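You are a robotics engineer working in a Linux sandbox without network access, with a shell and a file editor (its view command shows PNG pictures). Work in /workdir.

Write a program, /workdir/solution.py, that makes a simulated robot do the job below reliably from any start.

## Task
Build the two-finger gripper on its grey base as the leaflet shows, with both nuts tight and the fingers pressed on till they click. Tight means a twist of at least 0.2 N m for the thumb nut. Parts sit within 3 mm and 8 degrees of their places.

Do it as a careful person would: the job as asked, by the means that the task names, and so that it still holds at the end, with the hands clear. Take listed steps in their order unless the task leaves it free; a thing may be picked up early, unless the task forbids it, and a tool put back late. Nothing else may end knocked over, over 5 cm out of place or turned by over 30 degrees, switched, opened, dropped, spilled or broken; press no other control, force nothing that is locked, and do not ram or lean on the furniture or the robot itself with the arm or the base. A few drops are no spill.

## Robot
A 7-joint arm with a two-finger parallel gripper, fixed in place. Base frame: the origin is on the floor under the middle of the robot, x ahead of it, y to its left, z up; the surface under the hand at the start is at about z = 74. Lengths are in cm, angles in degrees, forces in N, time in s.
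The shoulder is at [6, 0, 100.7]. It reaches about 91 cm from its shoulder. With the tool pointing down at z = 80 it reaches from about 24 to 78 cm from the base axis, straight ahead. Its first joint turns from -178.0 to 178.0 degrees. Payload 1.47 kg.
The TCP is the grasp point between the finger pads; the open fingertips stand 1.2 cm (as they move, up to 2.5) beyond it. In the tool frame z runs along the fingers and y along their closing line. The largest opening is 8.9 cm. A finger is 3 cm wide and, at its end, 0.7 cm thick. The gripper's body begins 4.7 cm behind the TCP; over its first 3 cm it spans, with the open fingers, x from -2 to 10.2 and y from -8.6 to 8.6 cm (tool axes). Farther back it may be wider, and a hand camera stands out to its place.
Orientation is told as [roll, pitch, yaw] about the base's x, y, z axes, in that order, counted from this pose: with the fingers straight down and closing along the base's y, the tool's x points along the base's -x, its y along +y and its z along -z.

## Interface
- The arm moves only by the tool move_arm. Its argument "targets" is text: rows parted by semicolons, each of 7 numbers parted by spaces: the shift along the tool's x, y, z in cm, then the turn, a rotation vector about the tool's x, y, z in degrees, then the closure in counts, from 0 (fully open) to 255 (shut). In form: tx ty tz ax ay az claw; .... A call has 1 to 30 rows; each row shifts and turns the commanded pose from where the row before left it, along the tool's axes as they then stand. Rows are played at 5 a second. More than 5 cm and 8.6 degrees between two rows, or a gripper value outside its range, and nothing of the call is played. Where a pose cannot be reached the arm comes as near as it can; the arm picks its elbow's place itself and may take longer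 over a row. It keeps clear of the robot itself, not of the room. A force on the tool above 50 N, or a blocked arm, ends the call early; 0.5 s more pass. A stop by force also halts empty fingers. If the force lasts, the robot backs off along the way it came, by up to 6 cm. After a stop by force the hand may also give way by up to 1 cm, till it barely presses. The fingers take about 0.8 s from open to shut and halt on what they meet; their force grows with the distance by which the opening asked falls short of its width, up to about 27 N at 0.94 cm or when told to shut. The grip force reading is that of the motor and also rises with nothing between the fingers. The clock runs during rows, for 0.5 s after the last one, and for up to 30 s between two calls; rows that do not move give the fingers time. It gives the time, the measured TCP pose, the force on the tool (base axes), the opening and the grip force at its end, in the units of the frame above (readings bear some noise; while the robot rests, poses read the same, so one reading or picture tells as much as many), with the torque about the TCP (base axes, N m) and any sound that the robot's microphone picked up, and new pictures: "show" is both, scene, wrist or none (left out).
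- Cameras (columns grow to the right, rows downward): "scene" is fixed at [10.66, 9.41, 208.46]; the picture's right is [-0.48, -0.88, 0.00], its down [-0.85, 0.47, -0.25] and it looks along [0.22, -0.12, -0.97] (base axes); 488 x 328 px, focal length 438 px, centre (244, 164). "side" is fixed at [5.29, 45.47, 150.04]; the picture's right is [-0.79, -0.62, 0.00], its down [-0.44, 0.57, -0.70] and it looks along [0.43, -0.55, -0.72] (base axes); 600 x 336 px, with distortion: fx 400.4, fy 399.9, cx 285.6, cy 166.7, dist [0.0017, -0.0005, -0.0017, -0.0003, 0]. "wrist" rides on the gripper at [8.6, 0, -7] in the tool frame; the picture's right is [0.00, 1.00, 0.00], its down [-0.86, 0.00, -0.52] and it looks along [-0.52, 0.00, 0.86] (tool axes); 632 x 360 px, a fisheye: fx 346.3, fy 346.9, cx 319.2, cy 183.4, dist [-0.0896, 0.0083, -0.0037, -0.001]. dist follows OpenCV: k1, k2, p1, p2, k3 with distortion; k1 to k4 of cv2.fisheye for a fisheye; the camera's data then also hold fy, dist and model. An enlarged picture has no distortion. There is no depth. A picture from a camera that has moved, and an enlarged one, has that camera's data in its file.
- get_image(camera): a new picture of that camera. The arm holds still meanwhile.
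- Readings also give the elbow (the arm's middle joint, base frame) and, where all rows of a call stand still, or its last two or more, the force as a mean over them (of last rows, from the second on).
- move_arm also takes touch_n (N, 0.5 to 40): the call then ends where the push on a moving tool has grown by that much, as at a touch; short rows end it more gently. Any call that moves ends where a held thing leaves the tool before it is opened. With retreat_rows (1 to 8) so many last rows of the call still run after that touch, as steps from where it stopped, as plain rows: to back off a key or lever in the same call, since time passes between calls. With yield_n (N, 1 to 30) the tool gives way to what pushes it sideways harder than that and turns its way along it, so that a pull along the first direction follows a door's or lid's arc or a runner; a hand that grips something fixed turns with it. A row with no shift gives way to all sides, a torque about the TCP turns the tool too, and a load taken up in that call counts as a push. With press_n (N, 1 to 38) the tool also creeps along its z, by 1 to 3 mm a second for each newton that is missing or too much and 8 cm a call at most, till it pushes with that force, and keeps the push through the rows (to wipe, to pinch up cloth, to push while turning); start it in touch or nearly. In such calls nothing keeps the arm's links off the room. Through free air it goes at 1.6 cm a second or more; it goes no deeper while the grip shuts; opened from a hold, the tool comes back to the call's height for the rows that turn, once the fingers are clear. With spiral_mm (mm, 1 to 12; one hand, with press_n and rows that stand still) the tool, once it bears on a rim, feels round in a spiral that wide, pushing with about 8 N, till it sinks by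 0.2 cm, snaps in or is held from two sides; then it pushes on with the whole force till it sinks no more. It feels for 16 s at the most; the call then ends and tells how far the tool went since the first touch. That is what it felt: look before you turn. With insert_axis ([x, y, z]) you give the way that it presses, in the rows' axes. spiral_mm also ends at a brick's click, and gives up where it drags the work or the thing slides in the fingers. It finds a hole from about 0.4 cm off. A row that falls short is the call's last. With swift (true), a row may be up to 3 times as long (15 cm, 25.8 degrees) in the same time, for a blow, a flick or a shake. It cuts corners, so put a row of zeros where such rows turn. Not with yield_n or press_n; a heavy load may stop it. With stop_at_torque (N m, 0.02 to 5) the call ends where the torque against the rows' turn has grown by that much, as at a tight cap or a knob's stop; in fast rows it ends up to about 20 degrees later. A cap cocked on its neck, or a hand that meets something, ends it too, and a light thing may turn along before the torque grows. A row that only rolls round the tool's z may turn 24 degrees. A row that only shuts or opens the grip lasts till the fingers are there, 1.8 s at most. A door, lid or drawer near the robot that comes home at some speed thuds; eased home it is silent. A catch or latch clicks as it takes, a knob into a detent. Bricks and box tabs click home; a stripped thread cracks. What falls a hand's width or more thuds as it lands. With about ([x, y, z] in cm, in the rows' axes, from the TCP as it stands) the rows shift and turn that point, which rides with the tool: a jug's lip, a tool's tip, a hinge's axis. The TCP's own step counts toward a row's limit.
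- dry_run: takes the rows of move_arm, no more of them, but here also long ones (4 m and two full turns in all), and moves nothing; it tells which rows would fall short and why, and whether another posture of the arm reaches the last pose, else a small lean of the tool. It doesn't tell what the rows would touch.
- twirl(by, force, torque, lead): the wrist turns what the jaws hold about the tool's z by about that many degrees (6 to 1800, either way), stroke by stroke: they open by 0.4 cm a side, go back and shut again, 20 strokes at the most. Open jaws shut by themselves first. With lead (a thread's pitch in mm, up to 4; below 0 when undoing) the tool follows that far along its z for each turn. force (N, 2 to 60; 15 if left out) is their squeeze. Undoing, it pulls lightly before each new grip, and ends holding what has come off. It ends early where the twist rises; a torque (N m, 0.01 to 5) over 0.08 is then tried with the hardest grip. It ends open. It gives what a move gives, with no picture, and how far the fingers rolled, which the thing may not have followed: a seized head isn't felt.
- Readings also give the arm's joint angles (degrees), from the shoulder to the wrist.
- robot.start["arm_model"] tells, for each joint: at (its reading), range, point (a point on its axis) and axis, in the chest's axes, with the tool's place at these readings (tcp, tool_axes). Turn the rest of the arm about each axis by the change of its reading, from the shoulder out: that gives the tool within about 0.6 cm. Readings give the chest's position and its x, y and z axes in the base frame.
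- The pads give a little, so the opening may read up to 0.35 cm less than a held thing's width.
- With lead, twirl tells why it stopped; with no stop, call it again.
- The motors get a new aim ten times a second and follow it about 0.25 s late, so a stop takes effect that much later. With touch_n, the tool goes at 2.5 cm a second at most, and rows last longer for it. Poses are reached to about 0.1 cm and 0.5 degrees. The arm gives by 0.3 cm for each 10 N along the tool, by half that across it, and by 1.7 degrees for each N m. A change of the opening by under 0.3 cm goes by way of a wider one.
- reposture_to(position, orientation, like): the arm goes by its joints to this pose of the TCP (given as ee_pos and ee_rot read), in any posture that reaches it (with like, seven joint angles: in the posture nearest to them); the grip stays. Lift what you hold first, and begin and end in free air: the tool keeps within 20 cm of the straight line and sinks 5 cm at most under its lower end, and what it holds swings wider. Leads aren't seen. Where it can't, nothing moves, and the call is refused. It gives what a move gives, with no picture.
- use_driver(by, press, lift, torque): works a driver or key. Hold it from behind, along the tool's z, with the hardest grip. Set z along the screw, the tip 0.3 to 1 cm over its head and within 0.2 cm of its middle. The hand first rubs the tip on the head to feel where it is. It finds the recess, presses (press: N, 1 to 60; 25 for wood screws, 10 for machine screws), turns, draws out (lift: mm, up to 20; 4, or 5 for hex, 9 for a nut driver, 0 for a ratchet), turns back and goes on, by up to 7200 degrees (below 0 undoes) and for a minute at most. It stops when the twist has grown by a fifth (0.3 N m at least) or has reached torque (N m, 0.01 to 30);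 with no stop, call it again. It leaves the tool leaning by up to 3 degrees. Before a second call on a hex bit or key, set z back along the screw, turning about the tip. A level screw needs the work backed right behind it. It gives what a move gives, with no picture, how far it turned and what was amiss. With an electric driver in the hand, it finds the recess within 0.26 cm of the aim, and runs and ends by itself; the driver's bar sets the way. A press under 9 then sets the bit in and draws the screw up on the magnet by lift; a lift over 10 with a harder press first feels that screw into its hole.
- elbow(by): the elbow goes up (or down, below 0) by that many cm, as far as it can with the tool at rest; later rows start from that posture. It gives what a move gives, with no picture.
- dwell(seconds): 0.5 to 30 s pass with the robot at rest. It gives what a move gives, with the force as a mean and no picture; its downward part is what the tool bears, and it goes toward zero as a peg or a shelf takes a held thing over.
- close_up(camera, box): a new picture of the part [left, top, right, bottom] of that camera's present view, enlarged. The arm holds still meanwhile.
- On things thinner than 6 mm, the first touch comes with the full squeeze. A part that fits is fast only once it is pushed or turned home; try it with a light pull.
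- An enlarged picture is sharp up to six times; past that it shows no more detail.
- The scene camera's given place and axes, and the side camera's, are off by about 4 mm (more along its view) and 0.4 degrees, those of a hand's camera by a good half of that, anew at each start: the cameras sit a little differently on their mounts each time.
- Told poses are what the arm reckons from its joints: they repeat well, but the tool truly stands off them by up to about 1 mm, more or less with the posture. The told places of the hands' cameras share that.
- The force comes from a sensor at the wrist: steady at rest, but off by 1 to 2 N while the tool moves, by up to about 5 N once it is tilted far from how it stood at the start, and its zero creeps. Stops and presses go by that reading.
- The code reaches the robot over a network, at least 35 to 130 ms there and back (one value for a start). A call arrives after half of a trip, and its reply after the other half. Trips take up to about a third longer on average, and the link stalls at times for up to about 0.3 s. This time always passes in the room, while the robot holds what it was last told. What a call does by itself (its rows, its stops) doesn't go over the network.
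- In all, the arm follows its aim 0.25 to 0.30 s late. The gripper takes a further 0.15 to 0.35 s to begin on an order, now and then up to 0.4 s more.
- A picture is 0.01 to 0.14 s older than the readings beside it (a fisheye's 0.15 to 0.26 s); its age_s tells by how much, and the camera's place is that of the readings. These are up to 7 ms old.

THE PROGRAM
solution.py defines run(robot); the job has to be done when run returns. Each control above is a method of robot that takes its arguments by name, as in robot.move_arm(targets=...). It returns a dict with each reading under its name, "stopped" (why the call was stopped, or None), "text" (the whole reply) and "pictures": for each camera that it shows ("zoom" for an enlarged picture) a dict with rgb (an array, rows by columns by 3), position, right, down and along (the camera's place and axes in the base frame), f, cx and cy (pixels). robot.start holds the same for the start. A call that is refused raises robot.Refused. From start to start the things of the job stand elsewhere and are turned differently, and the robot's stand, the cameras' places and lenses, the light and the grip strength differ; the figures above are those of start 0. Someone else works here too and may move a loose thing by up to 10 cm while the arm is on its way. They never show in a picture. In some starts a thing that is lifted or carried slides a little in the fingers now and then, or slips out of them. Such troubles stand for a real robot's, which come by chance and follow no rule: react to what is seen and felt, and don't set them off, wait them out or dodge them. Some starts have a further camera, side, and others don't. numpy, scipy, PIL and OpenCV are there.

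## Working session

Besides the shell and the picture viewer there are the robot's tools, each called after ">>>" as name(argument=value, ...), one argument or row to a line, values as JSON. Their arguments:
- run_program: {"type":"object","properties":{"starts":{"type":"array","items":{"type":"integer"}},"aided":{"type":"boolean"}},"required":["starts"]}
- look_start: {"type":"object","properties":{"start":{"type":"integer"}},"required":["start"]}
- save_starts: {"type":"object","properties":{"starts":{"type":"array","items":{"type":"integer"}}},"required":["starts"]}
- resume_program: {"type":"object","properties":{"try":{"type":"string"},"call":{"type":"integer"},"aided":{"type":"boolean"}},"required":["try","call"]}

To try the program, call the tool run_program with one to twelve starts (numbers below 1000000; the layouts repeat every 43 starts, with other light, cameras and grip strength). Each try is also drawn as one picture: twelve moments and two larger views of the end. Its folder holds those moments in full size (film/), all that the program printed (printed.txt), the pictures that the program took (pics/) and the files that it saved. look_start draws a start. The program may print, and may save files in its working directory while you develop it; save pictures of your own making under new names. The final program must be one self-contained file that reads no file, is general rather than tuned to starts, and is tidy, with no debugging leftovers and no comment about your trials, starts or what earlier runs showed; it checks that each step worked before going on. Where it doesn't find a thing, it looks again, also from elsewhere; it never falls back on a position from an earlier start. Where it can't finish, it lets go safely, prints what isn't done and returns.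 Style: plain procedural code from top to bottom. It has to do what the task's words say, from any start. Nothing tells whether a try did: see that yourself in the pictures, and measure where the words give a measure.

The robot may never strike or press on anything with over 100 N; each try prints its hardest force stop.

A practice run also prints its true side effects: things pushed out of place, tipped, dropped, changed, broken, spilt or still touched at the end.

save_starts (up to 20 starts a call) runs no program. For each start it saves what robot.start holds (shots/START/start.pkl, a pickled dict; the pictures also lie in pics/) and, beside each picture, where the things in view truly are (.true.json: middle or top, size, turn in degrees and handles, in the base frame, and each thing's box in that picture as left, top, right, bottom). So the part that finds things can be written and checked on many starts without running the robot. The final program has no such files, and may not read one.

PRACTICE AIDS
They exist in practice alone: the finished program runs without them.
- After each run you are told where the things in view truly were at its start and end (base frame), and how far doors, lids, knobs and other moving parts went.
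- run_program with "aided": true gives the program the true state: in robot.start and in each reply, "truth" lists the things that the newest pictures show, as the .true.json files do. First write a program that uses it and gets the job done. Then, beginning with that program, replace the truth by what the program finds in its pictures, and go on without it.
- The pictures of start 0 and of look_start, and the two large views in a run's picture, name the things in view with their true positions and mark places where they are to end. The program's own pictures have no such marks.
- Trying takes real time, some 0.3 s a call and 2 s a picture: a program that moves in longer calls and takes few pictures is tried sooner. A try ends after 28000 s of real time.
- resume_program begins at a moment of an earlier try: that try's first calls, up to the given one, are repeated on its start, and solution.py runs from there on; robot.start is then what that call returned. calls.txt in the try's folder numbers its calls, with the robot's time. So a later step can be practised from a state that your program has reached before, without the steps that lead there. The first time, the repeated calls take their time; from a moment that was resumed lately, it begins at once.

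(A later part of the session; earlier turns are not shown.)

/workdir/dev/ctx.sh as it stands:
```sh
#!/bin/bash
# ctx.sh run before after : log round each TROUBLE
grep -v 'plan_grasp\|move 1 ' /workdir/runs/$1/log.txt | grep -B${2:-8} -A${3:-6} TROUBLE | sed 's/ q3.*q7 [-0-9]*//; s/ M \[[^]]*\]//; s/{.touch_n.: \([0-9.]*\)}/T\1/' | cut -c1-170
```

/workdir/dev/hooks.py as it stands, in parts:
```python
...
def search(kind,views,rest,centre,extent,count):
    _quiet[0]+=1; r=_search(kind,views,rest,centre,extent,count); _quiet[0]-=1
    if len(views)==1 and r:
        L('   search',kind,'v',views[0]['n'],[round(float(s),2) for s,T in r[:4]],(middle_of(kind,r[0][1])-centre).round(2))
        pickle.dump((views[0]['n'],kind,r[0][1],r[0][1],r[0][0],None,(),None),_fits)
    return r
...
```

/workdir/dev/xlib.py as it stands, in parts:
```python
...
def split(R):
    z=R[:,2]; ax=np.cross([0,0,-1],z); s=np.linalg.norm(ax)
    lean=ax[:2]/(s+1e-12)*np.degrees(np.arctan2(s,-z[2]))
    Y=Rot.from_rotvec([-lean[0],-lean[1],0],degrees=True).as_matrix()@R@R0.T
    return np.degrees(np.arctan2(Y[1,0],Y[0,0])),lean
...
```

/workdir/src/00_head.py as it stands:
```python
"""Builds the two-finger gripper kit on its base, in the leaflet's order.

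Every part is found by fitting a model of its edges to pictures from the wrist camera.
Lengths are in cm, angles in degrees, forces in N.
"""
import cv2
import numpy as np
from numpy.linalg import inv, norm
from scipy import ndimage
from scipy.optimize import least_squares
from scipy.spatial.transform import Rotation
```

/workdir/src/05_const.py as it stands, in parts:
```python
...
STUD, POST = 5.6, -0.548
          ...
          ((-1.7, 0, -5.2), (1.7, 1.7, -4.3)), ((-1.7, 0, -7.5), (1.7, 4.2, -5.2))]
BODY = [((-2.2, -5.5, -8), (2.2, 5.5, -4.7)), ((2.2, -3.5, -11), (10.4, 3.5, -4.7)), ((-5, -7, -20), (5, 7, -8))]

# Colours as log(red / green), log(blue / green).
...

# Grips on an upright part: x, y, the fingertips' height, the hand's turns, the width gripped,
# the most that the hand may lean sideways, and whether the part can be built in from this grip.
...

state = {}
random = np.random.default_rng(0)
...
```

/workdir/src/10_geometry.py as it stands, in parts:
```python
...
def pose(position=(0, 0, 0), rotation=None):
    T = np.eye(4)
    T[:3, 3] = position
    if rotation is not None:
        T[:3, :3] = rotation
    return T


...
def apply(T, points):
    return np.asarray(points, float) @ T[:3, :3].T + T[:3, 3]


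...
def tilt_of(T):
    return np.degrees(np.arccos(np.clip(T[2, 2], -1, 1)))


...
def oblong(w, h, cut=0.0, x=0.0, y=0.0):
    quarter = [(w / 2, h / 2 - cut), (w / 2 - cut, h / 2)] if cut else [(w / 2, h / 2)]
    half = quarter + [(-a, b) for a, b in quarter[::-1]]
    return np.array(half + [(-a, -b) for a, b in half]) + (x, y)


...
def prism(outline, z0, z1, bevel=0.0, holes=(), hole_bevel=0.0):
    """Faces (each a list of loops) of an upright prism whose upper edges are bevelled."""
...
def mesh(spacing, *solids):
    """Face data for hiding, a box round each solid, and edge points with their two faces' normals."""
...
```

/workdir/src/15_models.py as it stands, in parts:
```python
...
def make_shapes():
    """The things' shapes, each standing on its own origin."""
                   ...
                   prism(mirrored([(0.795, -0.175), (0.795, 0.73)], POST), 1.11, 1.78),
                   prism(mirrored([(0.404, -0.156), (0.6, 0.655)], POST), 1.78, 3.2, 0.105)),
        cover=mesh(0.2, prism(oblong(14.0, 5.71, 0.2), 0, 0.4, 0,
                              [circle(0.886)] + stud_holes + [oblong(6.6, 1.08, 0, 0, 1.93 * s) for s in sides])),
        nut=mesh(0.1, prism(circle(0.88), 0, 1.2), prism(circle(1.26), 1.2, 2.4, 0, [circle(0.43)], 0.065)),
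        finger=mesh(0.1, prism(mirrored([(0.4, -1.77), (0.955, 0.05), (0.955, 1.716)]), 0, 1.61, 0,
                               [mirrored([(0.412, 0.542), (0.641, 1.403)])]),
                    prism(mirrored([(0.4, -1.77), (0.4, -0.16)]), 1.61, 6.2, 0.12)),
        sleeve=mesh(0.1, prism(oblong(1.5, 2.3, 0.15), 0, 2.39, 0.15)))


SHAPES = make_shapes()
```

```bash
cd /workdir; cat > dev/stats.py <<'E'
import sys,re,glob
for d in sorted(glob.glob(f'/workdir/runs/{sys.argv[1]}*')):
    L=open(d+'/log.txt').read().split('\n'); print('==',d.split('/')[-1]); out=[]; kind=None; cur=None
    for i,l in enumerate(L):
        m=re.search(r'\] take (\w+)',l)
        if m: kind=m[1]
        if '] line_up' in l: cur=[]; out.append((kind,cur)); 
        if cur is None: continue
        m=re.search(r'fit (\w+) v (\d+) ([\d.]+) \[(.*?)\] \[(.*?)\]',l)
        if m and m[1]==kind:
            dd=[float(v) for v in m[4].split()]; a=[float(v) for v in m[5].split()]
            big=max(map(abs,dd))>0.15 or max(map(abs,a))>2.5
            if big or float(m[3])<0.55: cur.append(f'v{m[2]}:{m[3]}'+(f'{dd}{a}'.replace(' ','') if big else ''))
        if 'spiral' in l: cur.append('SPIRAL@'+l.split()[0][1:])
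        if 'TROUBLE' in l: cur.append('TROUBLE')
        if '] take' in l: cur=None
    print(' | '.join(f'{k} '+' '.join(c) for k,c in out if c))
E
python dev/stats.py 020
```

```text
== 020_start0
spacer v22:0.53 | motor SPIRAL@102 | case v31:0.54 v31:0.54 | roller v37:0.62[-0.03,0.01,0.24][-0.6,-0.3,0.0] v37:0.64[0.03,0.01,0.18][-0.1,-0.1,0.0] v38:0.50 | roller v40:0.52 v40:0.50 | pinion SPIRAL@183 | finger v69:0.73[-0.17,0.07,-0.02][-0.1,-0.1,0.4] v69:0.73[-0.17,0.07,-0.03][-0.1,-0.1,0.5] | sleeve v76:0.77[-0.24,0.08,-0.04][-0.8,-0.3,0.2] v76:0.78[-0.24,0.08,-0.04][-0.4,-0.2,0.4] SPIRAL@450
== 020_start1
spacer v19:0.67[-0.23,0.06,0.09][0.5,-0.3,-0.0] v19:0.67[-0.21,0.07,0.07][0.3,-0.4,0.0] | case v28:0.62[-0.18,0.1,0.06][0.0,-0.7,0.3] v28:0.62[-0.18,0.1,0.06][0.0,-0.7,0.3] | slide TROUBLE | slide v46:0.53 | nut TROUBLE | sleeve v73:0.86[-0.3,-0.06,-0.01][0.7,0.2,0.2] v73:0.85[-0.29,-0.06,-0.02][0.4,0.2,0.0] SPIRAL@438
== 020_start2
spacer v23:0.70[-0.22,0.01,0.15][-0.3,-0.2,0.0] v23:0.71[-0.19,0.01,0.13][-0.2,-0.4,0.0] | roller v33:0.53 v33:0.53 | roller v36:0.74[-0.26,0.03,0.18][-0.2,-0.4,0.0] v36:0.74[-0.21,0.03,0.12][-0.1,-0.2,0.0] | slide v43:0.69[0.16,-0.01,-0.05][0.3,-0.5,0.1] | slide v46:0.62[-0.16,0.01,0.04][-0.2,-0.2,0.1] v46:0.62[-0.16,0.01,0.03][-0.2,-0.2,0.2]
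== 020_start4
finger SPIRAL@414 | sleeve SPIRAL@462 v78:0.56[-0.12,-0.17,0.05][0.0,0.0,0.0]
== 020_start5
spacer v22:0.75[-0.18,0.0,0.09][0.3,-0.4,-0.0] v22:0.75[-0.16,0.01,0.07][0.2,-0.5,-0.0] | case TROUBLE | roller v34:0.74[-0.18,-0.04,0.14][-0.3,-0.5,0.0] SPIRAL@140 | roller v38:0.56[-0.19,0.0,0.09][0.2,0.2,0.0] v38:0.58[-0.16,0.0,0.06][0.0,0.2,0.0] | slide v47:0.76[0.08,-0.07,0.41][0.2,3.0,0.2] v47:0.75[0.1,-0.06,0.38][0.1,3.0,0.1] | nut v59:0.73[-0.19,0.01,0.02][0.0,0.5,0.0] v59:0.75[-0.18,0.01,0.02][0.0,0.4,0.0] | finger SPIRAL@393 | finger v68:0.87[-0.24,0.01,-0.03][0.1,-0.1,0.5] v68:0.87[-0.23,0.01,-0.04][0.0,-0.2,0.4] | sleeve SPIRAL@430
== 020_start6
case SPIRAL@123 | roller v33:0.52[-0.18,0.08,0.11][-0.3,-0.2,-0.0] v33:0.54 | sleeve SPIRAL@488 v80:0.87[-0.18,-0.09,0.1][0.0,0.0,-0.4]
== 020_start7
spacer v19:0.72[-0.16,-0.01,0.1][-0.3,-0.5,-0.0] | case v31:0.63[-0.16,-0.04,-0.04][-0.6,-0.2,-0.2] v31:0.63[-0.16,-0.03,-0.04][-0.4,-0.2,-0.2] | roller v35:0.55[-0.2,0.03,0.06][-0.2,-0.0,0.0] v35:0.55[-0.17,0.03,0.03][-0.0,0.1,0.0] | pinion v41:0.67[-0.26,-0.01,0.03][0.1,-0.5,-0.1] v41:0.66[-0.23,-0.01,0.01][0.1,-0.4,-0.1] | slide v44:0.77[-0.17,-0.02,-0.04][0.5,-0.4,0.4] v44:0.78[-0.17,-0.0,-0.04][0.0,-0.4,-0.0] | sleeve SPIRAL@447
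== 020_start8
spacer v22:0.74[-0.19,-0.1,0.1][-0.0,-0.4,0.0] v22:0.73[-0.17,-0.1,0.07][0.0,-0.5,0.0] | motor TROUBLE | roller v35:0.64[-0.29,0.13,0.08][-0.1,-0.2,-0.0] v35:0.65[-0.22,0.13,0.01][-0.1,0.1,-0.0] | roller v38:0.72[-0.18,-0.11,0.08][0.0,-0.3,-0.0] | pinion v41:0.73[-0.19,0.12,0.02][-0.2,-0.4,-0.2] v41:0.73[-0.17,0.13,-0.01][0.1,-0.3,-0.3] | slide TROUBLE | slide v47:0.84[-0.15,0.13,0.27][0.1,-2.8,0.1] v47:0.83[-0.14,0.13,0.25][0.1,-2.5,0.1] | finger v68:0.88[-0.0,0.11,0.24][-0.0,-0.6,0.1] v68:0.89[0.03,0.1,0.2][0.0,-0.9,0.2] | finger v72:0.77[-0.31,-0.01,0.14][0.5,1.5,0.7] v72:0.77[-0.21,-0.04,0.05][0.2,0.6,0.5] SPIRAL@446 | sleeve SPIRAL@464
```

```bash
cd /workdir; for s in 0 5 7; do echo == $s; grep -v 'plan_grasp\|move 1 ' runs/020_start$s/log.txt | sed -n '/take sleeve/,$p' | grep -A14 line_up | sed 's/ q3.*q7 [-0-9]*//; s/{.touch_n.: \([0-9.]*\)}/T\1/' | cut -c1-260 | grep -v 'fit cover\|repo'; done
```

```text
== 0
[441 t944] line_up 0 0
[442 t946]   . move 10  -2.71 -8.85 18.60 F [0.07, -0.1, 0.48] M [0.03, 0.05, 0.0] w 1.51 g 27.2 
[444 t952]   . move 4 T6 -1.79 0.01 17.18 F [0.35, -0.07, 0.27] M [0.02, 0.08, 0.0] w 1.51 g 26.6 
[445 t952]    fit sleeve v 76 0.77 [-0.24  0.08 -0.04] [-0.8 -0.3  0.2]
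[445 t952]    fit sleeve v 76 0.78 [-0.24  0.08 -0.04] [-0.4 -0.2  0.4]
[445 t952]    fit finger v 76 0.77 [ 0.01 -0.03  0.  ] [0.  0.  0.1]
[446 t954]   . move 3 T6 -1.91 0.24 17.11 F [0.39, -0.07, 0.24] M [0.01, 0.08, 0.0] w 1.51 g 26.8 
[447 t954]    fit sleeve v 77 0.79 [-0.02  0.03 -0.01] [-0.6 -0.3 -0.4]
[447 t954]    fit sleeve v 77 0.80 [-0.02  0.03 -0.01] [-0.3 -0.3 -0.3]
[447 t954]    fit finger v 77 0.78 [ 0.01 -0.    0.01] [ 0.   0.  -0.1]
[448 t955]   . move 4 T5 -1.91 0.25 16.85 F [0.3, -0.05, 0.37] M [0.01, 0.06, 0.01] w 1.51 g 26.5 
[448 t955] insert
--
[461 t980] line_up 1 0
[462 t983]   . move 10  -14.10 -14.32 18.95 F [0.03, -0.29, 0.53] M [0.03, 0.05, 0.0] w 1.51 g 26.2 
[464 t988]   . move 4 T6 1.79 0.01 17.15 F [0.21, -0.09, 0.26] M [0.01, 0.06, 0.01] w 1.51 g 26.6 
[465 t988]    fit sleeve v 81 0.78 [-0.11  0.08  0.02] [-0.8  0.3  0. ]
[465 t988]    fit sleeve v 81 0.78 [-0.1   0.08  0.01] [-0.4  0.2  0.2]
[465 t988]    fit finger v 81 0.74 [-0.02  0.01  0.02] [0.  0.  0.1]
[466 t990]   . move 4 T5 1.87 0.14 16.80 F [0.2, -0.11, 0.35] M [0.03, 0.05, 0.0] w 1.51 g 26.7 
[466 t990] insert
[467 t994]   . move 16 T6 1.83 0.19 14.57 F [-0.6, 0.15, 6.92] M [0.02, 0.06, 0.0] w 1.51 g 26.4 stopped in row 16: touch
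[468 t995]   . move 2  1.83 0.19 14.57 F [0.16, -0.24, 0.54] M [0.04, 0.04, 0.01] w 2.52 g 0.0 
[469 t997]   . move 4  1.87 0.19 18.15 F [0.07, -0.17, 0.5] M [0.04, 0.05, 0.0] w 2.52 g 0.0 
[470 t997]    fit sleeve v 82 0.64 [-0.12 -0.03  0.03] [ 0.   0.  -0.2]
[470 t997] TRUTH sleeve [-2.01  0.1  12.56] yaw -178.8 tilt 0 [85.2, 87.6]
== 5
[421 t895] line_up 0 0
[422 t898]   . move 10  1.14 -7.52 18.68 F [-0.57, 0.33, -0.19] M [-0.07, -0.08, -0.02] w 1.51 g 27.9 
[424 t903]   . move 4 T6 -1.80 -0.01 17.17 F [-0.47, 0.46, -0.39] M [-0.06, -0.08, -0.02] w 1.51 g 27.9 
[425 t903]    fit sleeve v 72 0.84 [-0.1   0.06  0.05] [ 0.6  0.7 -0.6]
[425 t903]    fit sleeve v 72 0.84 [-0.1   0.06  0.04] [ 0.3  0.6 -0.8]
[425 t903]    fit finger v 72 0.80 [ 0.03 -0.    0.  ] [ 0.   0.  -0.1]
[426 t905]   . move 3 T6 -1.60 0.19 17.20 F [-0.3, 0.42, -0.17] M [-0.05, -0.04, -0.02] w 1.51 g 27.8 
[427 t905]    fit sleeve v 73 0.86 [-0.04 -0.    0.03] [0.3 0.1 0. ]
[427 t905]    fit sleeve v 73 0.86 [-0.04  0.    0.02] [ 0.2  0.1 -0.1]
[427 t905]    fit finger v 73 0.82 [0.01 0.   0.  ] [0.  0.  0.2]
[428 t907]   . move 3 T5 -1.69 0.29 16.89 F [-0.42, 0.36, -0.53] M [-0.06, -0.06, -0.01] w 1.51 g 27.6 
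[428 t907] insert
--
[453 t965] line_up 1 0
[454 t968]   . move 10  -9.88 -14.01 19.03 F [-0.67, 0.29, -0.15] M [-0.09, -0.07, -0.02] w 2.29 g 28.1 
[456 t973]   . move 4 T6 1.74 0.06 17.11 F [-0.45, 0.42, -0.29] M [-0.03, -0.07, -0.01] w 2.29 g 27.7 
[457 t973]    fit sleeve v 78 0.85 [-0.08 -0.02 -0.06] [-0.1 -0.2  0. ]
[457 t973]    fit sleeve v 78 0.85 [-0.08 -0.02 -0.05] [-0.  -0.1  0.1]
[457 t973]    fit finger v 78 0.81 [-0.04  0.05  0.02] [ 0.   0.  -0.2]
[458 t975]   . move 4 T5 1.92 -0.05 16.82 F [-0.33, 0.44, -0.24] M [-0.05, -0.07, -0.02] w 2.29 g 28.0 
[458 t975] insert
[459 t979]   . move 16 T6 1.88 0.02 14.57 F [-1.33, 0.87, 5.56] M [-0.07, -0.06, -0.02] w 2.29 g 27.9 stopped in row 16: touch
[460 t980]   . move 2  1.87 0.02 14.56 F [-0.54, 0.42, -0.02] M [-0.07, -0.06, -0.01] w 3.32 g 0.1 
[461 t982]   . move 4  1.90 0.05 18.11 F [-0.67, 0.2, -0.21] M [-0.06, -0.05, -0.01] w 3.32 g 0.0 
[462 t982]    fit sleeve v 79 0.75 [-0.03 -0.08  0.1 ] [0.  0.  0.1]
[462 t982] TRUTH sleeve [-1.56 -0.02 12.54] yaw -177.0 tilt 0 [85.2, 87.6]
== 7
[423 t891] line_up 1 0
[424 t894]   . move 10  7.85 -17.08 18.55 F [1.22, -0.05, 0.41] M [-0.01, 0.2, 0.0] w 1.49 g 28.3 
[426 t897]   . move 4 T6 1.78 -0.02 17.09 F [1.23, -0.01, 0.1] M [-0.01, 0.15, 0.0] w 1.49 g 28.3 
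[427 t897]    fit sleeve v 69 0.82 [-0.1   0.11 -0.01] [-0.3 -0.3 -0.5]
[427 t897]    fit sleeve v 69 0.83 [-0.1   0.11 -0.01] [-0.2 -0.3 -0.3]
[427 t897]    fit finger v 69 0.77 [-0.02 -0.02  0.01] [0.  0.  0.2]
[428 t899]   . move 3 T6 1.61 0.12 17.07 F [1.48, -0.06, 0.07] M [0.0, 0.24, 0.0] w 1.49 g 28.3 
[429 t899]    fit sleeve v 70 0.85 [-0.03 -0.03 -0.03] [ 0.1 -0.1 -0.1]
[429 t899]    fit sleeve v 70 0.85 [-0.03 -0.03 -0.03] [ 0.1 -0.1 -0.1]
[429 t899]    fit finger v 70 0.74 [0. 0. 0.] [ 0.  0. -0.]
[430 t900]   . move 4 T5 1.65 0.13 16.75 F [1.56, 0.24, 0.21] M [-0.03, 0.3, 0.01] w 1.49 g 27.8 
[430 t900] insert
--
[440 t922] line_up 0 180
[441 t924]   . move 10  -6.02 -20.83 18.98 F [1.13, -0.1, 0.42] M [0.02, 0.19, -0.01] w 2.28 g 27.4 
[443 t928]   . move 4 T6 -1.76 -0.00 17.11 F [1.22, 0.18, 0.44] M [0.01, 0.2, -0.01] w 2.28 g 27.9 
[444 t928]    fit sleeve v 73 0.86 [ 0.   -0.02 -0.11] [-0.1  0.1 -0.2]
[444 t928]    fit sleeve v 73 0.86 [-0.01 -0.01 -0.1 ] [-0.   0.2 -0.1]
[444 t928]    fit finger v 73 0.91 [0.02 0.06 0.02] [0.  0.  0.2]
[445 t930]   . move 4 T5 -1.77 0.07 16.71 F [1.08, 0.18, 0.27] M [-0.01, 0.14, 0.0] w 2.28 g 28.0 
[445 t930] insert
[446 t932]   . move 16 T6 -1.85 0.11 16.28 F [1.3, -0.3, 0.8] M [0.04, 0.22, 0.01] w 2.28 g 28.6 stopped in row 6: touch
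[447 t936]   . move 2 {'press_n': 9, 'spiral_mm': 2.5} -1.85 0.08 14.50 F [-0.08, -1.24, 5.74] M [0.01, 0.15, 0.0] w 2.28 g 27.5 the tool went since the first touch: [-0.06, -0.02, -1.78] / stopped in row 2: it sank and bears again, or is held from two sides
[448 t937]   . move 5 T6 -1.85 0.11 14.50 F [1.2, -0.1, 0.8] M [-0.02, 0.21, 0.0] w 2.28 g 27.6 stopped in row 4: touch
[449 t937]    fit sleeve v 74 0.88 [-0.03  0.02  0.05] [-0.2 -0.7  0.1]
[449 t937]    fit sleeve v 74 0.88 [-0.03  0.02  0.04] [-0.1 -0.7  0.2]
```

```bash
cd /workdir; for s in 0 1 4 5 6 7 8; do echo == $s; grep TRUTH runs/020_start$s/log.txt | python -c "
import sys,re
rows={}
for l in sys.stdin:
    m=re.match(r'\[(\d+) .*TRUTH (\w+) \[(.*?)\] yaw (\S+) tilt (\S+)',l)
    p=[float(v) for v in m[3].split()]
    if abs(p[0])<7 and abs(p[1])<3 and m[2] in('pinion','slide','finger','sleeve','cover','motor'): rows.setdefault(m[2],{}).setdefault(m[1],[]).append(f'({p[0]:.2f},{p[1]:.2f},{p[2]:.2f} {float(m[4]):.0f} t{m[5]})')
print(' '.join(k+' '+''.join(list(v.values())[-1]) for k,v in rows.items()))
"; done; grep -h "fit finger\|fit slide" runs/020_start6/log.txt | tail -22
```

```text
== 0
motor (-0.08,0.02,3.91 1 t0) pinion (-0.13,-0.03,6.40 4 t0) slide (1.29,-1.66,6.89 179 t0)(-1.41,1.73,6.89 0 t0) cover (-0.12,0.02,6.65 0 t0) finger (1.76,-0.90,10.23 -180 t0)(-1.94,0.99,10.23 1 t0) sleeve (-2.01,0.10,12.56 -179 t0)(1.79,0.01,12.56 0 t0)
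== 1
motor (0.12,0.22,3.85 90 t0) pinion (0.14,0.08,6.31 -88 t0) slide (1.36,-1.50,6.81 -180 t0)(-1.13,1.82,6.81 0 t0) cover (-0.00,0.16,6.64 0 t0) finger (-1.76,1.04,10.12 -1 t0)(1.92,-0.79,10.12 -177 t0) sleeve (-1.81,0.22,12.43 179 t0)(1.87,0.21,12.43 2 t0)
== 4
motor (0.04,0.12,3.85 180 t0) pinion (0.05,0.12,6.32 180 t0) slide (-1.07,1.84,6.81 -0 t0)(1.33,-1.56,6.81 180 t0) cover (0.12,0.10,6.67 180 t0) finger (1.88,-0.81,10.19 180 t0)(-1.72,1.11,10.19 -0 t0) sleeve (-1.83,0.16,12.46 -0 t0)(1.84,0.01,12.46 -1 t0)
== 5
motor (0.05,0.02,3.91 180 t0) pinion (0.05,0.06,6.39 90 t0) slide (1.31,-1.63,6.87 180 t0)(-1.15,1.84,6.87 -0 t0) cover (-0.05,-0.01,6.70 0 t0) finger (1.82,-0.99,10.21 -178 t0)(-1.72,0.99,10.21 4 t0) sleeve (-1.56,-0.02,12.54 -177 t0)(1.76,-0.09,12.54 1 t0)
== 6
motor (-0.11,0.02,3.88 -180 t0) pinion (-0.15,-0.03,6.36 -91 t0) slide (1.11,-1.73,6.86 -180 t0)(-1.36,1.74,6.86 0 t0) cover (-0.09,0.04,6.67 -180 t0) finger (1.67,-1.06,10.21 -180 t0)(-2.01,0.91,10.21 -3 t0) sleeve (1.73,-0.15,12.51 0 t0)(-2.23,-0.03,12.51 -3 t0)
== 7
motor (-0.06,0.06,3.87 -180 t0) pinion (-0.14,0.16,6.37 179 t0) slide (1.10,-1.63,6.87 180 t0)(-1.30,1.77,6.87 -0 t0) cover (-0.03,0.07,6.64 -0 t0) finger (1.65,-0.89,10.22 -178 t0)(-1.95,1.03,10.22 -0 t0) sleeve (1.55,0.03,12.50 2 t0)(-1.92,0.09,12.50 -1 t0)
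== 8
motor (-0.06,-0.02,3.88 0 t0) pinion (-0.07,-0.08,6.40 -2 t0) slide (1.29,-1.76,6.87 -180 t0)(-1.20,1.70,6.87 0 t0) cover (0.02,-0.07,6.69 -180 t0) finger (-1.85,0.89,10.21 -1 t0)(1.83,-0.95,10.21 -179 t0) sleeve (-1.80,-0.03,12.52 -1 t0)(1.87,-0.04,12.52 -179 t0)
[195 t364]    fit slide v 43 0.76 [-0.15  0.05 -0.04] [ 0.2 -0.4 -0. ]
[195 t364]    fit slide v 43 0.76 [-0.15  0.06 -0.04] [ 0.1 -0.3 -0.1]
[200 t374]    fit slide v 44 0.77 [-0.07  0.06  0.06] [0. 0. 0.]
[210 t392]    fit slide v 46 0.65 [-0.01 -0.07 -0.1 ] [ 0.4 -0.3  0.4]
[210 t392]    fit slide v 46 0.63 [-0.02 -0.06 -0.09] [ 0.1 -0.4  0.3]
[215 t402]    fit slide v 47 0.76 [-0.    0.    0.07] [0.  0.  0.3]
[436 t936]    fit finger v 67 0.85 [-0.07  0.07  0.01] [-0.3 -0.1 -0.1]
[436 t936]    fit finger v 67 0.85 [-0.06  0.07  0.  ] [-0.1 -0.2 -0. ]
[436 t936]    fit slide v 67 0.73 [-0.03 -0.04  0.  ] [ 0.   0.  -0.1]
[441 t944]    fit finger v 68 0.84 [-0.01 -0.03  0.04] [ 0.   0.  -0.3]
[451 t972]    fit finger v 70 0.86 [-0.05  0.06 -0.06] [-0.1 -0.4  0.4]
[451 t972]    fit finger v 70 0.87 [-0.06  0.07 -0.05] [-0.  -0.3  0.4]
[451 t972]    fit slide v 70 0.72 [-0.12 -0.13  0.06] [ 0.   0.  -3.1]
[453 t973]    fit finger v 71 0.89 [0.   0.01 0.  ] [0.2 0.1 0. ]
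[453 t973]    fit finger v 71 0.89 [0.01 0.   0.  ] [ 0.1  0.1 -0. ]
[453 t973]    fit slide v 71 0.65 [-0.04  0.02  0.06] [ 0.   0.  -0.2]
[458 t981]    fit finger v 72 0.89 [0.02 0.01 0.01] [0.  0.  0.4]
[468 t1003]    fit finger v 74 0.78 [-0.05 -0.    0.  ] [ 0.   0.  -0.3]
[483 t1033]    fit finger v 77 0.90 [ 0.01 -0.01  0.04] [0.  0.  0.1]
[485 t1035]    fit finger v 78 0.92 [-0.01  0.01  0.  ] [ 0.   0.  -0.2]
```

```bash
cd /workdir; for s in 1 5 8; do echo == $s; dev/ctx.sh 020_start$s 5 8 | grep -v 'TRUTH\|find_again\|search'; done
```

```text
== 1
[178 t337]   . move 10 T5 26.97 -16.98 4.48 F [0.02, 0.23, -0.51] w 2.12 g 0.0 
[179 t339]   . move 2  26.98 -16.98 4.48 F [0.33, 0.3, -0.42] w 0.8 g 27.8 
[179 t339] build_in
[179 t339] line_up 1 0
[180 t341]   . move 8  26.99 -16.92 14.77 F [-1.05, -0.2, 0.13] w 0.0 g 20.1 stopped in row 8: the held thing left the tool
[180 t341] TROUBLE the slide has slipped out of the fingers
[181 t342]   . move 3  26.99 -16.94 14.76 F [0.1, 0.43, -0.71] w 0.0 g 20.7 
[182 t344]   . repo   27.03 -15.80 19.96 F [0.3, 0.5, 0.0] w 0.0 g 20.1 
[185 t347]   . repo   26.30 -15.16 19.89 F [0.5, -0.1, -0.5] w 0.0 g 20.4 
[187 t348] take slide
[187 t348]    -> 27.04 -17.72 4.40 | 0.0 0.0 150.1 (0.81, (-1.1480000000000001, 0.25, 1.9), True) stretch 43.1
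--
[222 t416]   . move 11 T5 7.22 -10.36 3.56 F [0.21, 0.37, -0.46] w 3.88 g 0.0 
[223 t417]   . move 2  7.22 -10.37 3.55 F [0.13, 0.02, -0.51] w 2.6 g 28.7 
[223 t417] build_in
[223 t417] line_up 1 0
[224 t420]   . move 8  7.20 -10.43 13.96 F [0.0, 0.18, -0.22] w 0.0 g 21.7 stopped in row 8: the held thing left the tool
[224 t420] TROUBLE the nut has slipped out of the fingers
[225 t421]   . move 3  7.20 -10.43 13.96 F [0.37, 0.15, -0.28] w 0.0 g 22.0 
[226 t422]   . repo   8.84 -8.68 19.82 F [0.2, -0.1, 0.4] w 0.0 g 22.1 
[229 t426]   . repo   6.97 -8.00 19.76 F [0.4, 0.0, -0.8] w 0.0 g 22.0 
[231 t426] take nut
[231 t426]    -> 7.76 -11.10 3.44 | -0.0 -0.0 -134.8 (2.55, (0, 0, 1.0), True) stretch 38.6
== 5
[103 t182]   . move 12 T5 -18.13 8.58 2.54 F [-0.4, 0.12, -0.17] w 6.93 g 0.1 
[104 t184]   . move 2  -18.14 8.58 2.56 F [-0.37, 0.07, -0.11] w 5.67 g 27.9 
[104 t184] build_in
[104 t184] line_up 0 0
[105 t186]   . move 7  -18.11 8.55 12.43 F [-0.33, -0.24, -0.01] w 0.0 g 23.2 stopped in row 7: the held thing left the tool
[105 t186] TROUBLE the case has slipped out of the fingers
[106 t187]   . move 3  -18.10 8.57 12.54 F [-0.29, 0.15, -0.37] w 0.0 g 22.8 
[107 t190]   . repo   -18.80 6.54 19.92 F [0.5, 0.1, 0.2] w 0.0 g 22.8 
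[110 t194]   . repo   -16.91 6.78 19.93 F [-0.8, -0.1, -0.8] w 0.0 g 23.1 
[112 t195] take case
[112 t195]    -> -18.04 8.60 2.52 | 0.0 0.0 -36.2 (5.66, (0, 0, 0.35), True) stretch 56.0
[113 t198]   . repo   -18.09 8.63 12.53 F [-0.2, 0.3, -0.1] w 0.0 g 22.7 
== 8
[100 t175]   . move 19 T5 21.74 -6.41 3.99 F [-0.02, -0.17, -0.15] w 5.52 g 0.1 
[101 t177]   . move 2  21.74 -6.41 4.00 F [-0.12, -0.12, -0.01] w 4.15 g 27.6 
[101 t177] build_in
[101 t177] line_up 0 180
[102 t180]   . move 7  21.67 -6.41 13.89 F [-0.38, -0.2, 0.04] w 0.0 g 22.5 stopped in row 7: the held thing left the tool
[102 t180] TROUBLE the motor has slipped out of the fingers
[103 t181]   . move 3  21.67 -6.40 13.89 F [-0.13, -0.09, -0.14] w 0.0 g 22.4 
[104 t182]   . repo   21.41 -6.62 20.01 F [-0.6, -0.6, 0.0] w 0.0 g 22.7 
[107 t186]   . repo   21.62 -6.72 20.00 F [-0.6, 0.2, 0.6] w 0.0 g 22.8 
[109 t186] take motor
[109 t186]    -> 21.00 -4.25 4.07 | -0.0 -0.0 -179.4 (4.22, (0, 0, 1.6), True) stretch 51.1
[110 t190]   . repo   21.01 -4.23 12.57 F [0.1, -0.1, 0.0] w 0.0 g 22.7 
--
[190 t343]   . move 2  5.43 -15.77 4.57 F [0.34, -0.51, -0.13] w 0.79 g 28.0 
[190 t343] build_in
[190 t343] line_up 1 0
[191 t345]   . move 7  5.51 -15.81 14.49 F [0.21, -0.38, -1.04] w 0.79 g 27.8 
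[192 t348]   . repo   2.91 -3.72 14.65 F [-0.2, -0.6, -0.8] w 0.0 g 20.9 heard: thud / stopped: the held thing left the tool
[192 t348] TROUBLE the slide has slipped out of the fingers
[193 t349]   . move 3  2.91 -3.70 14.78 F [0.39, -0.19, -0.18] w 0.0 g 20.9 
[194 t352]   . repo   7.87 -12.49 19.79 F [0.4, -0.1, -0.4] w 0.0 g 20.7 
[197 t355]   . repo   5.31 -12.33 19.72 F [0.5, -0.1, 0.3] w 0.0 g 20.5 
[199 t356] take slide
[199 t356]    -> 4.54 -9.36 4.43 | 0.0 0.0 -77.5 (0.81, (-1.1480000000000001, 0.25, 1.9), True) stretch 43.1
```

```bash
cd /workdir
ls -la src dev | head -50
```

```text
dev:
total 128
drwxr-xr-x 3 agent agent  4096 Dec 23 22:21 .
drwxr-xr-x 9 agent agent  4096 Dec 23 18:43 ..
drwxr-xr-x 2 agent agent  4096 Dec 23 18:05 __pycache__
-rw-r--r-- 1 agent agent 15915 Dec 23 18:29 bundle.pkl
-rw-r--r-- 1 agent agent  3243 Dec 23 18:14 bundle.py
-rw-r--r-- 1 agent agent  4823 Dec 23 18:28 bundle2.py
-rw-r--r-- 1 agent agent  1196 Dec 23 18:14 calib0.py
-rwxr-xr-x 1 agent agent   246 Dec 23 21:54 ctx.sh
-rw-r--r-- 1 agent agent  3675 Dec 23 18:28 dims.py
-rw-r--r-- 1 agent agent   474 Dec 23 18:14 geo.py
-rw-r--r-- 1 agent agent  4466 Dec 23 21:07 hooks.py
-rw-r--r-- 1 agent agent  2005 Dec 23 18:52 lib.py
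-rw-r--r-- 1 agent agent   634 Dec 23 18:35 reach.py
-rw-r--r-- 1 agent agent  1179 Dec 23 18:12 rect.py
-rw-r--r-- 1 agent agent   846 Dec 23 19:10 show.py
-rw-r--r-- 1 agent agent   944 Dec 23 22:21 stats.py
-rw-r--r-- 1 agent agent   527 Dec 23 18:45 t1.py
-rw-r--r-- 1 agent agent  1090 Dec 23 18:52 t2.py
-rw-r--r-- 1 agent agent   652 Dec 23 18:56 t3.py
-rw-r--r-- 1 agent agent  1222 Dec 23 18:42 t_fit.py
-rw-r--r-- 1 agent agent   396 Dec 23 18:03 truth.py
-rw-r--r-- 1 agent agent   877 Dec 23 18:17 x2.py
-rw-r--r-- 1 agent agent   451 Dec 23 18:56 x3.py
-rw-r--r-- 1 agent agent  1181 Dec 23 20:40 x4.py
-rw-r--r-- 1 agent agent  1426 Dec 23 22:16 x5.py
-rw-r--r-- 1 agent agent  4490 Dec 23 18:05 xlib.py

src:
total 84
drwxr-xr-x 2 agent agent 4096 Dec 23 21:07 .
drwxr-xr-x 9 agent agent 4096 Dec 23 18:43 ..
-rw-r--r-- 1 agent agent  395 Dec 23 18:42 00_head.py
-rw-r--r-- 1 agent agent 3253 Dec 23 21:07 05_const.py
-rw-r--r-- 1 agent agent 5790 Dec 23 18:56 10_geometry.py
-rw-r--r-- 1 agent agent 2751 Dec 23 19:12 15_models.py
-rw-r--r-- 1 agent agent 3375 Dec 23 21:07 20_arm.py
-rw-r--r-- 1 agent agent 7901 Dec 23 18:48 30_vision.py
-rw-r--r-- 1 agent agent 6623 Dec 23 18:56 35_search.py
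-rw-r--r-- 1 agent agent 5454 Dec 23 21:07 40_finding.py
-rw-r--r-- 1 agent agent 6118 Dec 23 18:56 50_planning.py
-rw-r--r-- 1 agent agent 3018 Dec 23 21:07 60_handling.py
-rw-r--r-- 1 agent agent 5422 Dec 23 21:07 62_building.py
-rw-r--r-- 1 agent agent 1702 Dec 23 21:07 65_fasten.py
-rw-r--r-- 1 agent agent 2515 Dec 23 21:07 70_run.py
```

```bash
cd /workdir; cp -r src src_020; python - <<'E'
import re
p='src/05_const.py'; s=open(p).read()
a=s.index('# Grips on an upright part'); b=s.index('state = {}')
s=s[:a]+'''# Grips on an upright part: x, y, the fingertips' height, the hand's turns, the width gripped, how much wider
# the fingers open for it, the most that the hand may lean sideways, and whether the part can be built in from it.
ANY, ACROSS, ALONG = range(0, 360, 15), (0, 180), (90, 270)
GRIPS = dict(
    spacer=[(0, 0, 2.0, ANY, 1.6, 1.3, 0, True)],
    motor=[(0, 0, 1.6, ACROSS + ALONG, 4.22, 1.3, 0, True)],
    case=[(x, 0, 0.35, ACROSS, 5.66, 1.3, 6, True) for x in (0, -1.5, 1.5)]
    + [(0, y, 0.75, ACROSS, 0.34, 1.3, 22, False) for y in (-2.66, 2.66)],
    roller=[(0, 0, 0.2, ANY, 1.86, 1.3, 0, True)],
    pinion=[(0, 0, 1.28, ANY, 1.7, 1.3, 0, True)],
    slide=[(POST - 0.6, 0.25, 1.9, ACROSS, 0.81, 1.3, 0, True), (0, 0.25, 0.2, ALONG, 7.35, 1.3, 0, False)]
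    + [(x, 0.03, 0.2, ACROSS, 1.41, 1.3, 0, False) for x in (-1.5, 1.5)],
    cover=[(x, 0, -0.35, ACROSS, 5.71, 1.3, 0, True) for x in (0, -1.2, 1.2)]
    + [(x, 0, -0.8, ACROSS, 5.71, 1.3, 3, False) for x in (0, -1.2, 1.2)]
    + [(0, y, -0.7, ACROSS, 0.385, 0.38, 16, False) for y in (-2.66, 2.66)],
    nut=[(0, 0, 1.0, ANY, 2.55, 1.3, 0, True)],
    finger=[(0, -0.965, 1.85, ACROSS, 1.61, 1.3, 0, True), (0, -0.6, 1.85, ALONG, 0.8, 1.3, 0, True)],
    sleeve=[(0, 0, 0.8, ACROSS, 2.3, 1.3, 0, True), (0, 0, 0.8, ALONG, 1.5, 1.3, 0, True)])

# The sides on which a fallen part may come to lie, and the grips on it then: x, y, z, the hand's turns, the width.
LEFT, RIGHT, FRONT, BACK, TOP = (-1, 0, 0), (1, 0, 0), (0, -1, 0), (0, 1, 0), (0, 0, 1)
SIDES = dict(spacer=[RIGHT], motor=[RIGHT], case=[], roller=[RIGHT], pinion=[RIGHT, TOP], slide=[FRONT, BACK],
             cover=[], nut=[RIGHT, TOP], finger=[LEFT, RIGHT, FRONT, BACK], sleeve=[RIGHT, BACK, TOP])
FALLEN_GRIPS = dict(spacer=[(0, 0, 2.3, ANY, 1.6)], motor=[(0, 0, 2.0, ACROSS + ALONG, 4.22)],
                    roller=[(0, 0, 0.6, ANY, 1.86)], pinion=[(0, 0, 0.8, ANY, 2.75)],
                    slide=[(0, 0.25, 0.7, ALONG, 7.35)], nut=[(0, 0, 1.9, ANY, 2.55)],
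                    finger=[(0, -0.965, 4.3, ACROSS, 1.61), (0, -0.965, 4.3, ALONG, 0.8)],
                    sleeve=[(0, 0, 1.5, ACROSS, 2.3), (0, 0, 1.5, ALONG, 1.5)])
LEAST_PITCH, MOST_PITCH = -30, 65
THREAD_LENGTH, TIGHT = 0.8, 0.2

'''+s[b:]
s=s.replace('''BODY = [((-2.2, -5.5, -8), (2.2, 5.5, -4.7)), ((2.2, -3.5, -11), (10.4, 3.5, -4.7)), ((-5, -7, -20), (5, 7, -8))]''',
'''BODY = [((-2.2, -5.5, -8), (2.2, 5.5, -4.7)), ((2.2, -3.5, -11), (10.4, 3.5, -4.7)),
        ((-5, -7, -20), (5, 7, -8)), ((-7, -7, -30), (7, 7, -20))]''')
open(p,'w').write(s)

p='src/00_head.py'; s=open(p).read()
s=s.replace('from scipy.spatial.transform','from scipy.spatial import ConvexHull\nfrom scipy.spatial.transform')
open(p,'w').write(s)

p='src/15_models.py'; s=open(p).read()
s=s.replace("sleeve=mesh(0.1, prism(oblong(1.5, 2.3, 0.15), 0, 2.39, 0.15)))","sleeve=mesh(0.1, prism(oblong(1.5, 2.3, 0.15), 0, 2.39, 0.15), prism(oblong(0.86, 1.67), -0.002, 0)))")
s=s.replace('''SHAPES = make_shapes()
''','''SHAPES = make_shapes()


def settled(kind, side):
    """The pose in which a part comes to rest at height 0 after falling on that side."""
    boxes = np.array(SHAPES[kind]["boxes"])
    centre = np.average(boxes.mean(1), 0, np.prod(boxes[:, 1] - boxes[:, 0], 1))
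    faces = ConvexHull(SHAPES[kind]["starts"]).equations
    for _ in range(5):
        face = faces[np.argmin(faces[:, :3] @ side / (faces @ np.r_[centre, 1]))]
        side = face[:3]
    return pose((0, 0, -face[3]), Rotation.align_vectors([(0, 0, -1)], [side])[0].as_matrix())
''')
open(p,'w').write(s)
E
cat > /tmp/t.py <<'E'
exec(open('/workdir/dev/lib.py').read())
for k in SIDES:
    for s in SIDES[k]:
        T=settled(k,s); print(k,s,(-T[2,:3]).round(2),round(T[2,3],2),round(tilt_of(T)),apply(T,SHAPES[k]['starts'])[:,2].min().round(3))
E
python /tmp/t.py
```

```text
spacer (1, 0, 0) [ 0.99  0.11 -0.  ] 0.8 90 -0.0
motor (1, 0, 0) [ 1. -0. -0.] 2.11 90 0.0
roller (1, 0, 0) [ 0.99 -0.11  0.  ] 0.93 90 -0.0
pinion (1, 0, 0) [ 1. -0. -0.] 1.4 90 0.0
pinion (0, 0, 1) [ 0. -0.  1.] 2.29 180 0.0
slide (0, -1, 0) [-0. -1. -0.] 0.68 90 0.0
slide (0, 1, 0) [ 0.  1. -0.] 0.73 90 0.0
nut (1, 0, 0) [ 0.99 -0.11 -0.  ] 1.26 90 0.0
nut (0, 0, 1) [ 0. -0.  1.] 2.4 180 0.0
finger (-1, 0, 0) [-0.96 -0.29  0.  ] 0.9 90 -0.0
finger (1, 0, 0) [ 0.96 -0.29  0.  ] 0.9 90 -0.0
finger (0, -1, 0) [-0. -1. -0.] 1.77 90 0.0
finger (0, 1, 0) [0.   0.92 0.39] 2.21 113 -0.0
sleeve (1, 0, 0) [ 1. -0. -0.] 0.75 90 0.0
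sleeve (0, 1, 0) [ 0.  1. -0.] 1.15 90 0.0
sleeve (0, 0, 1) [ 0. -0.  1.] 2.39 180 0.0
```

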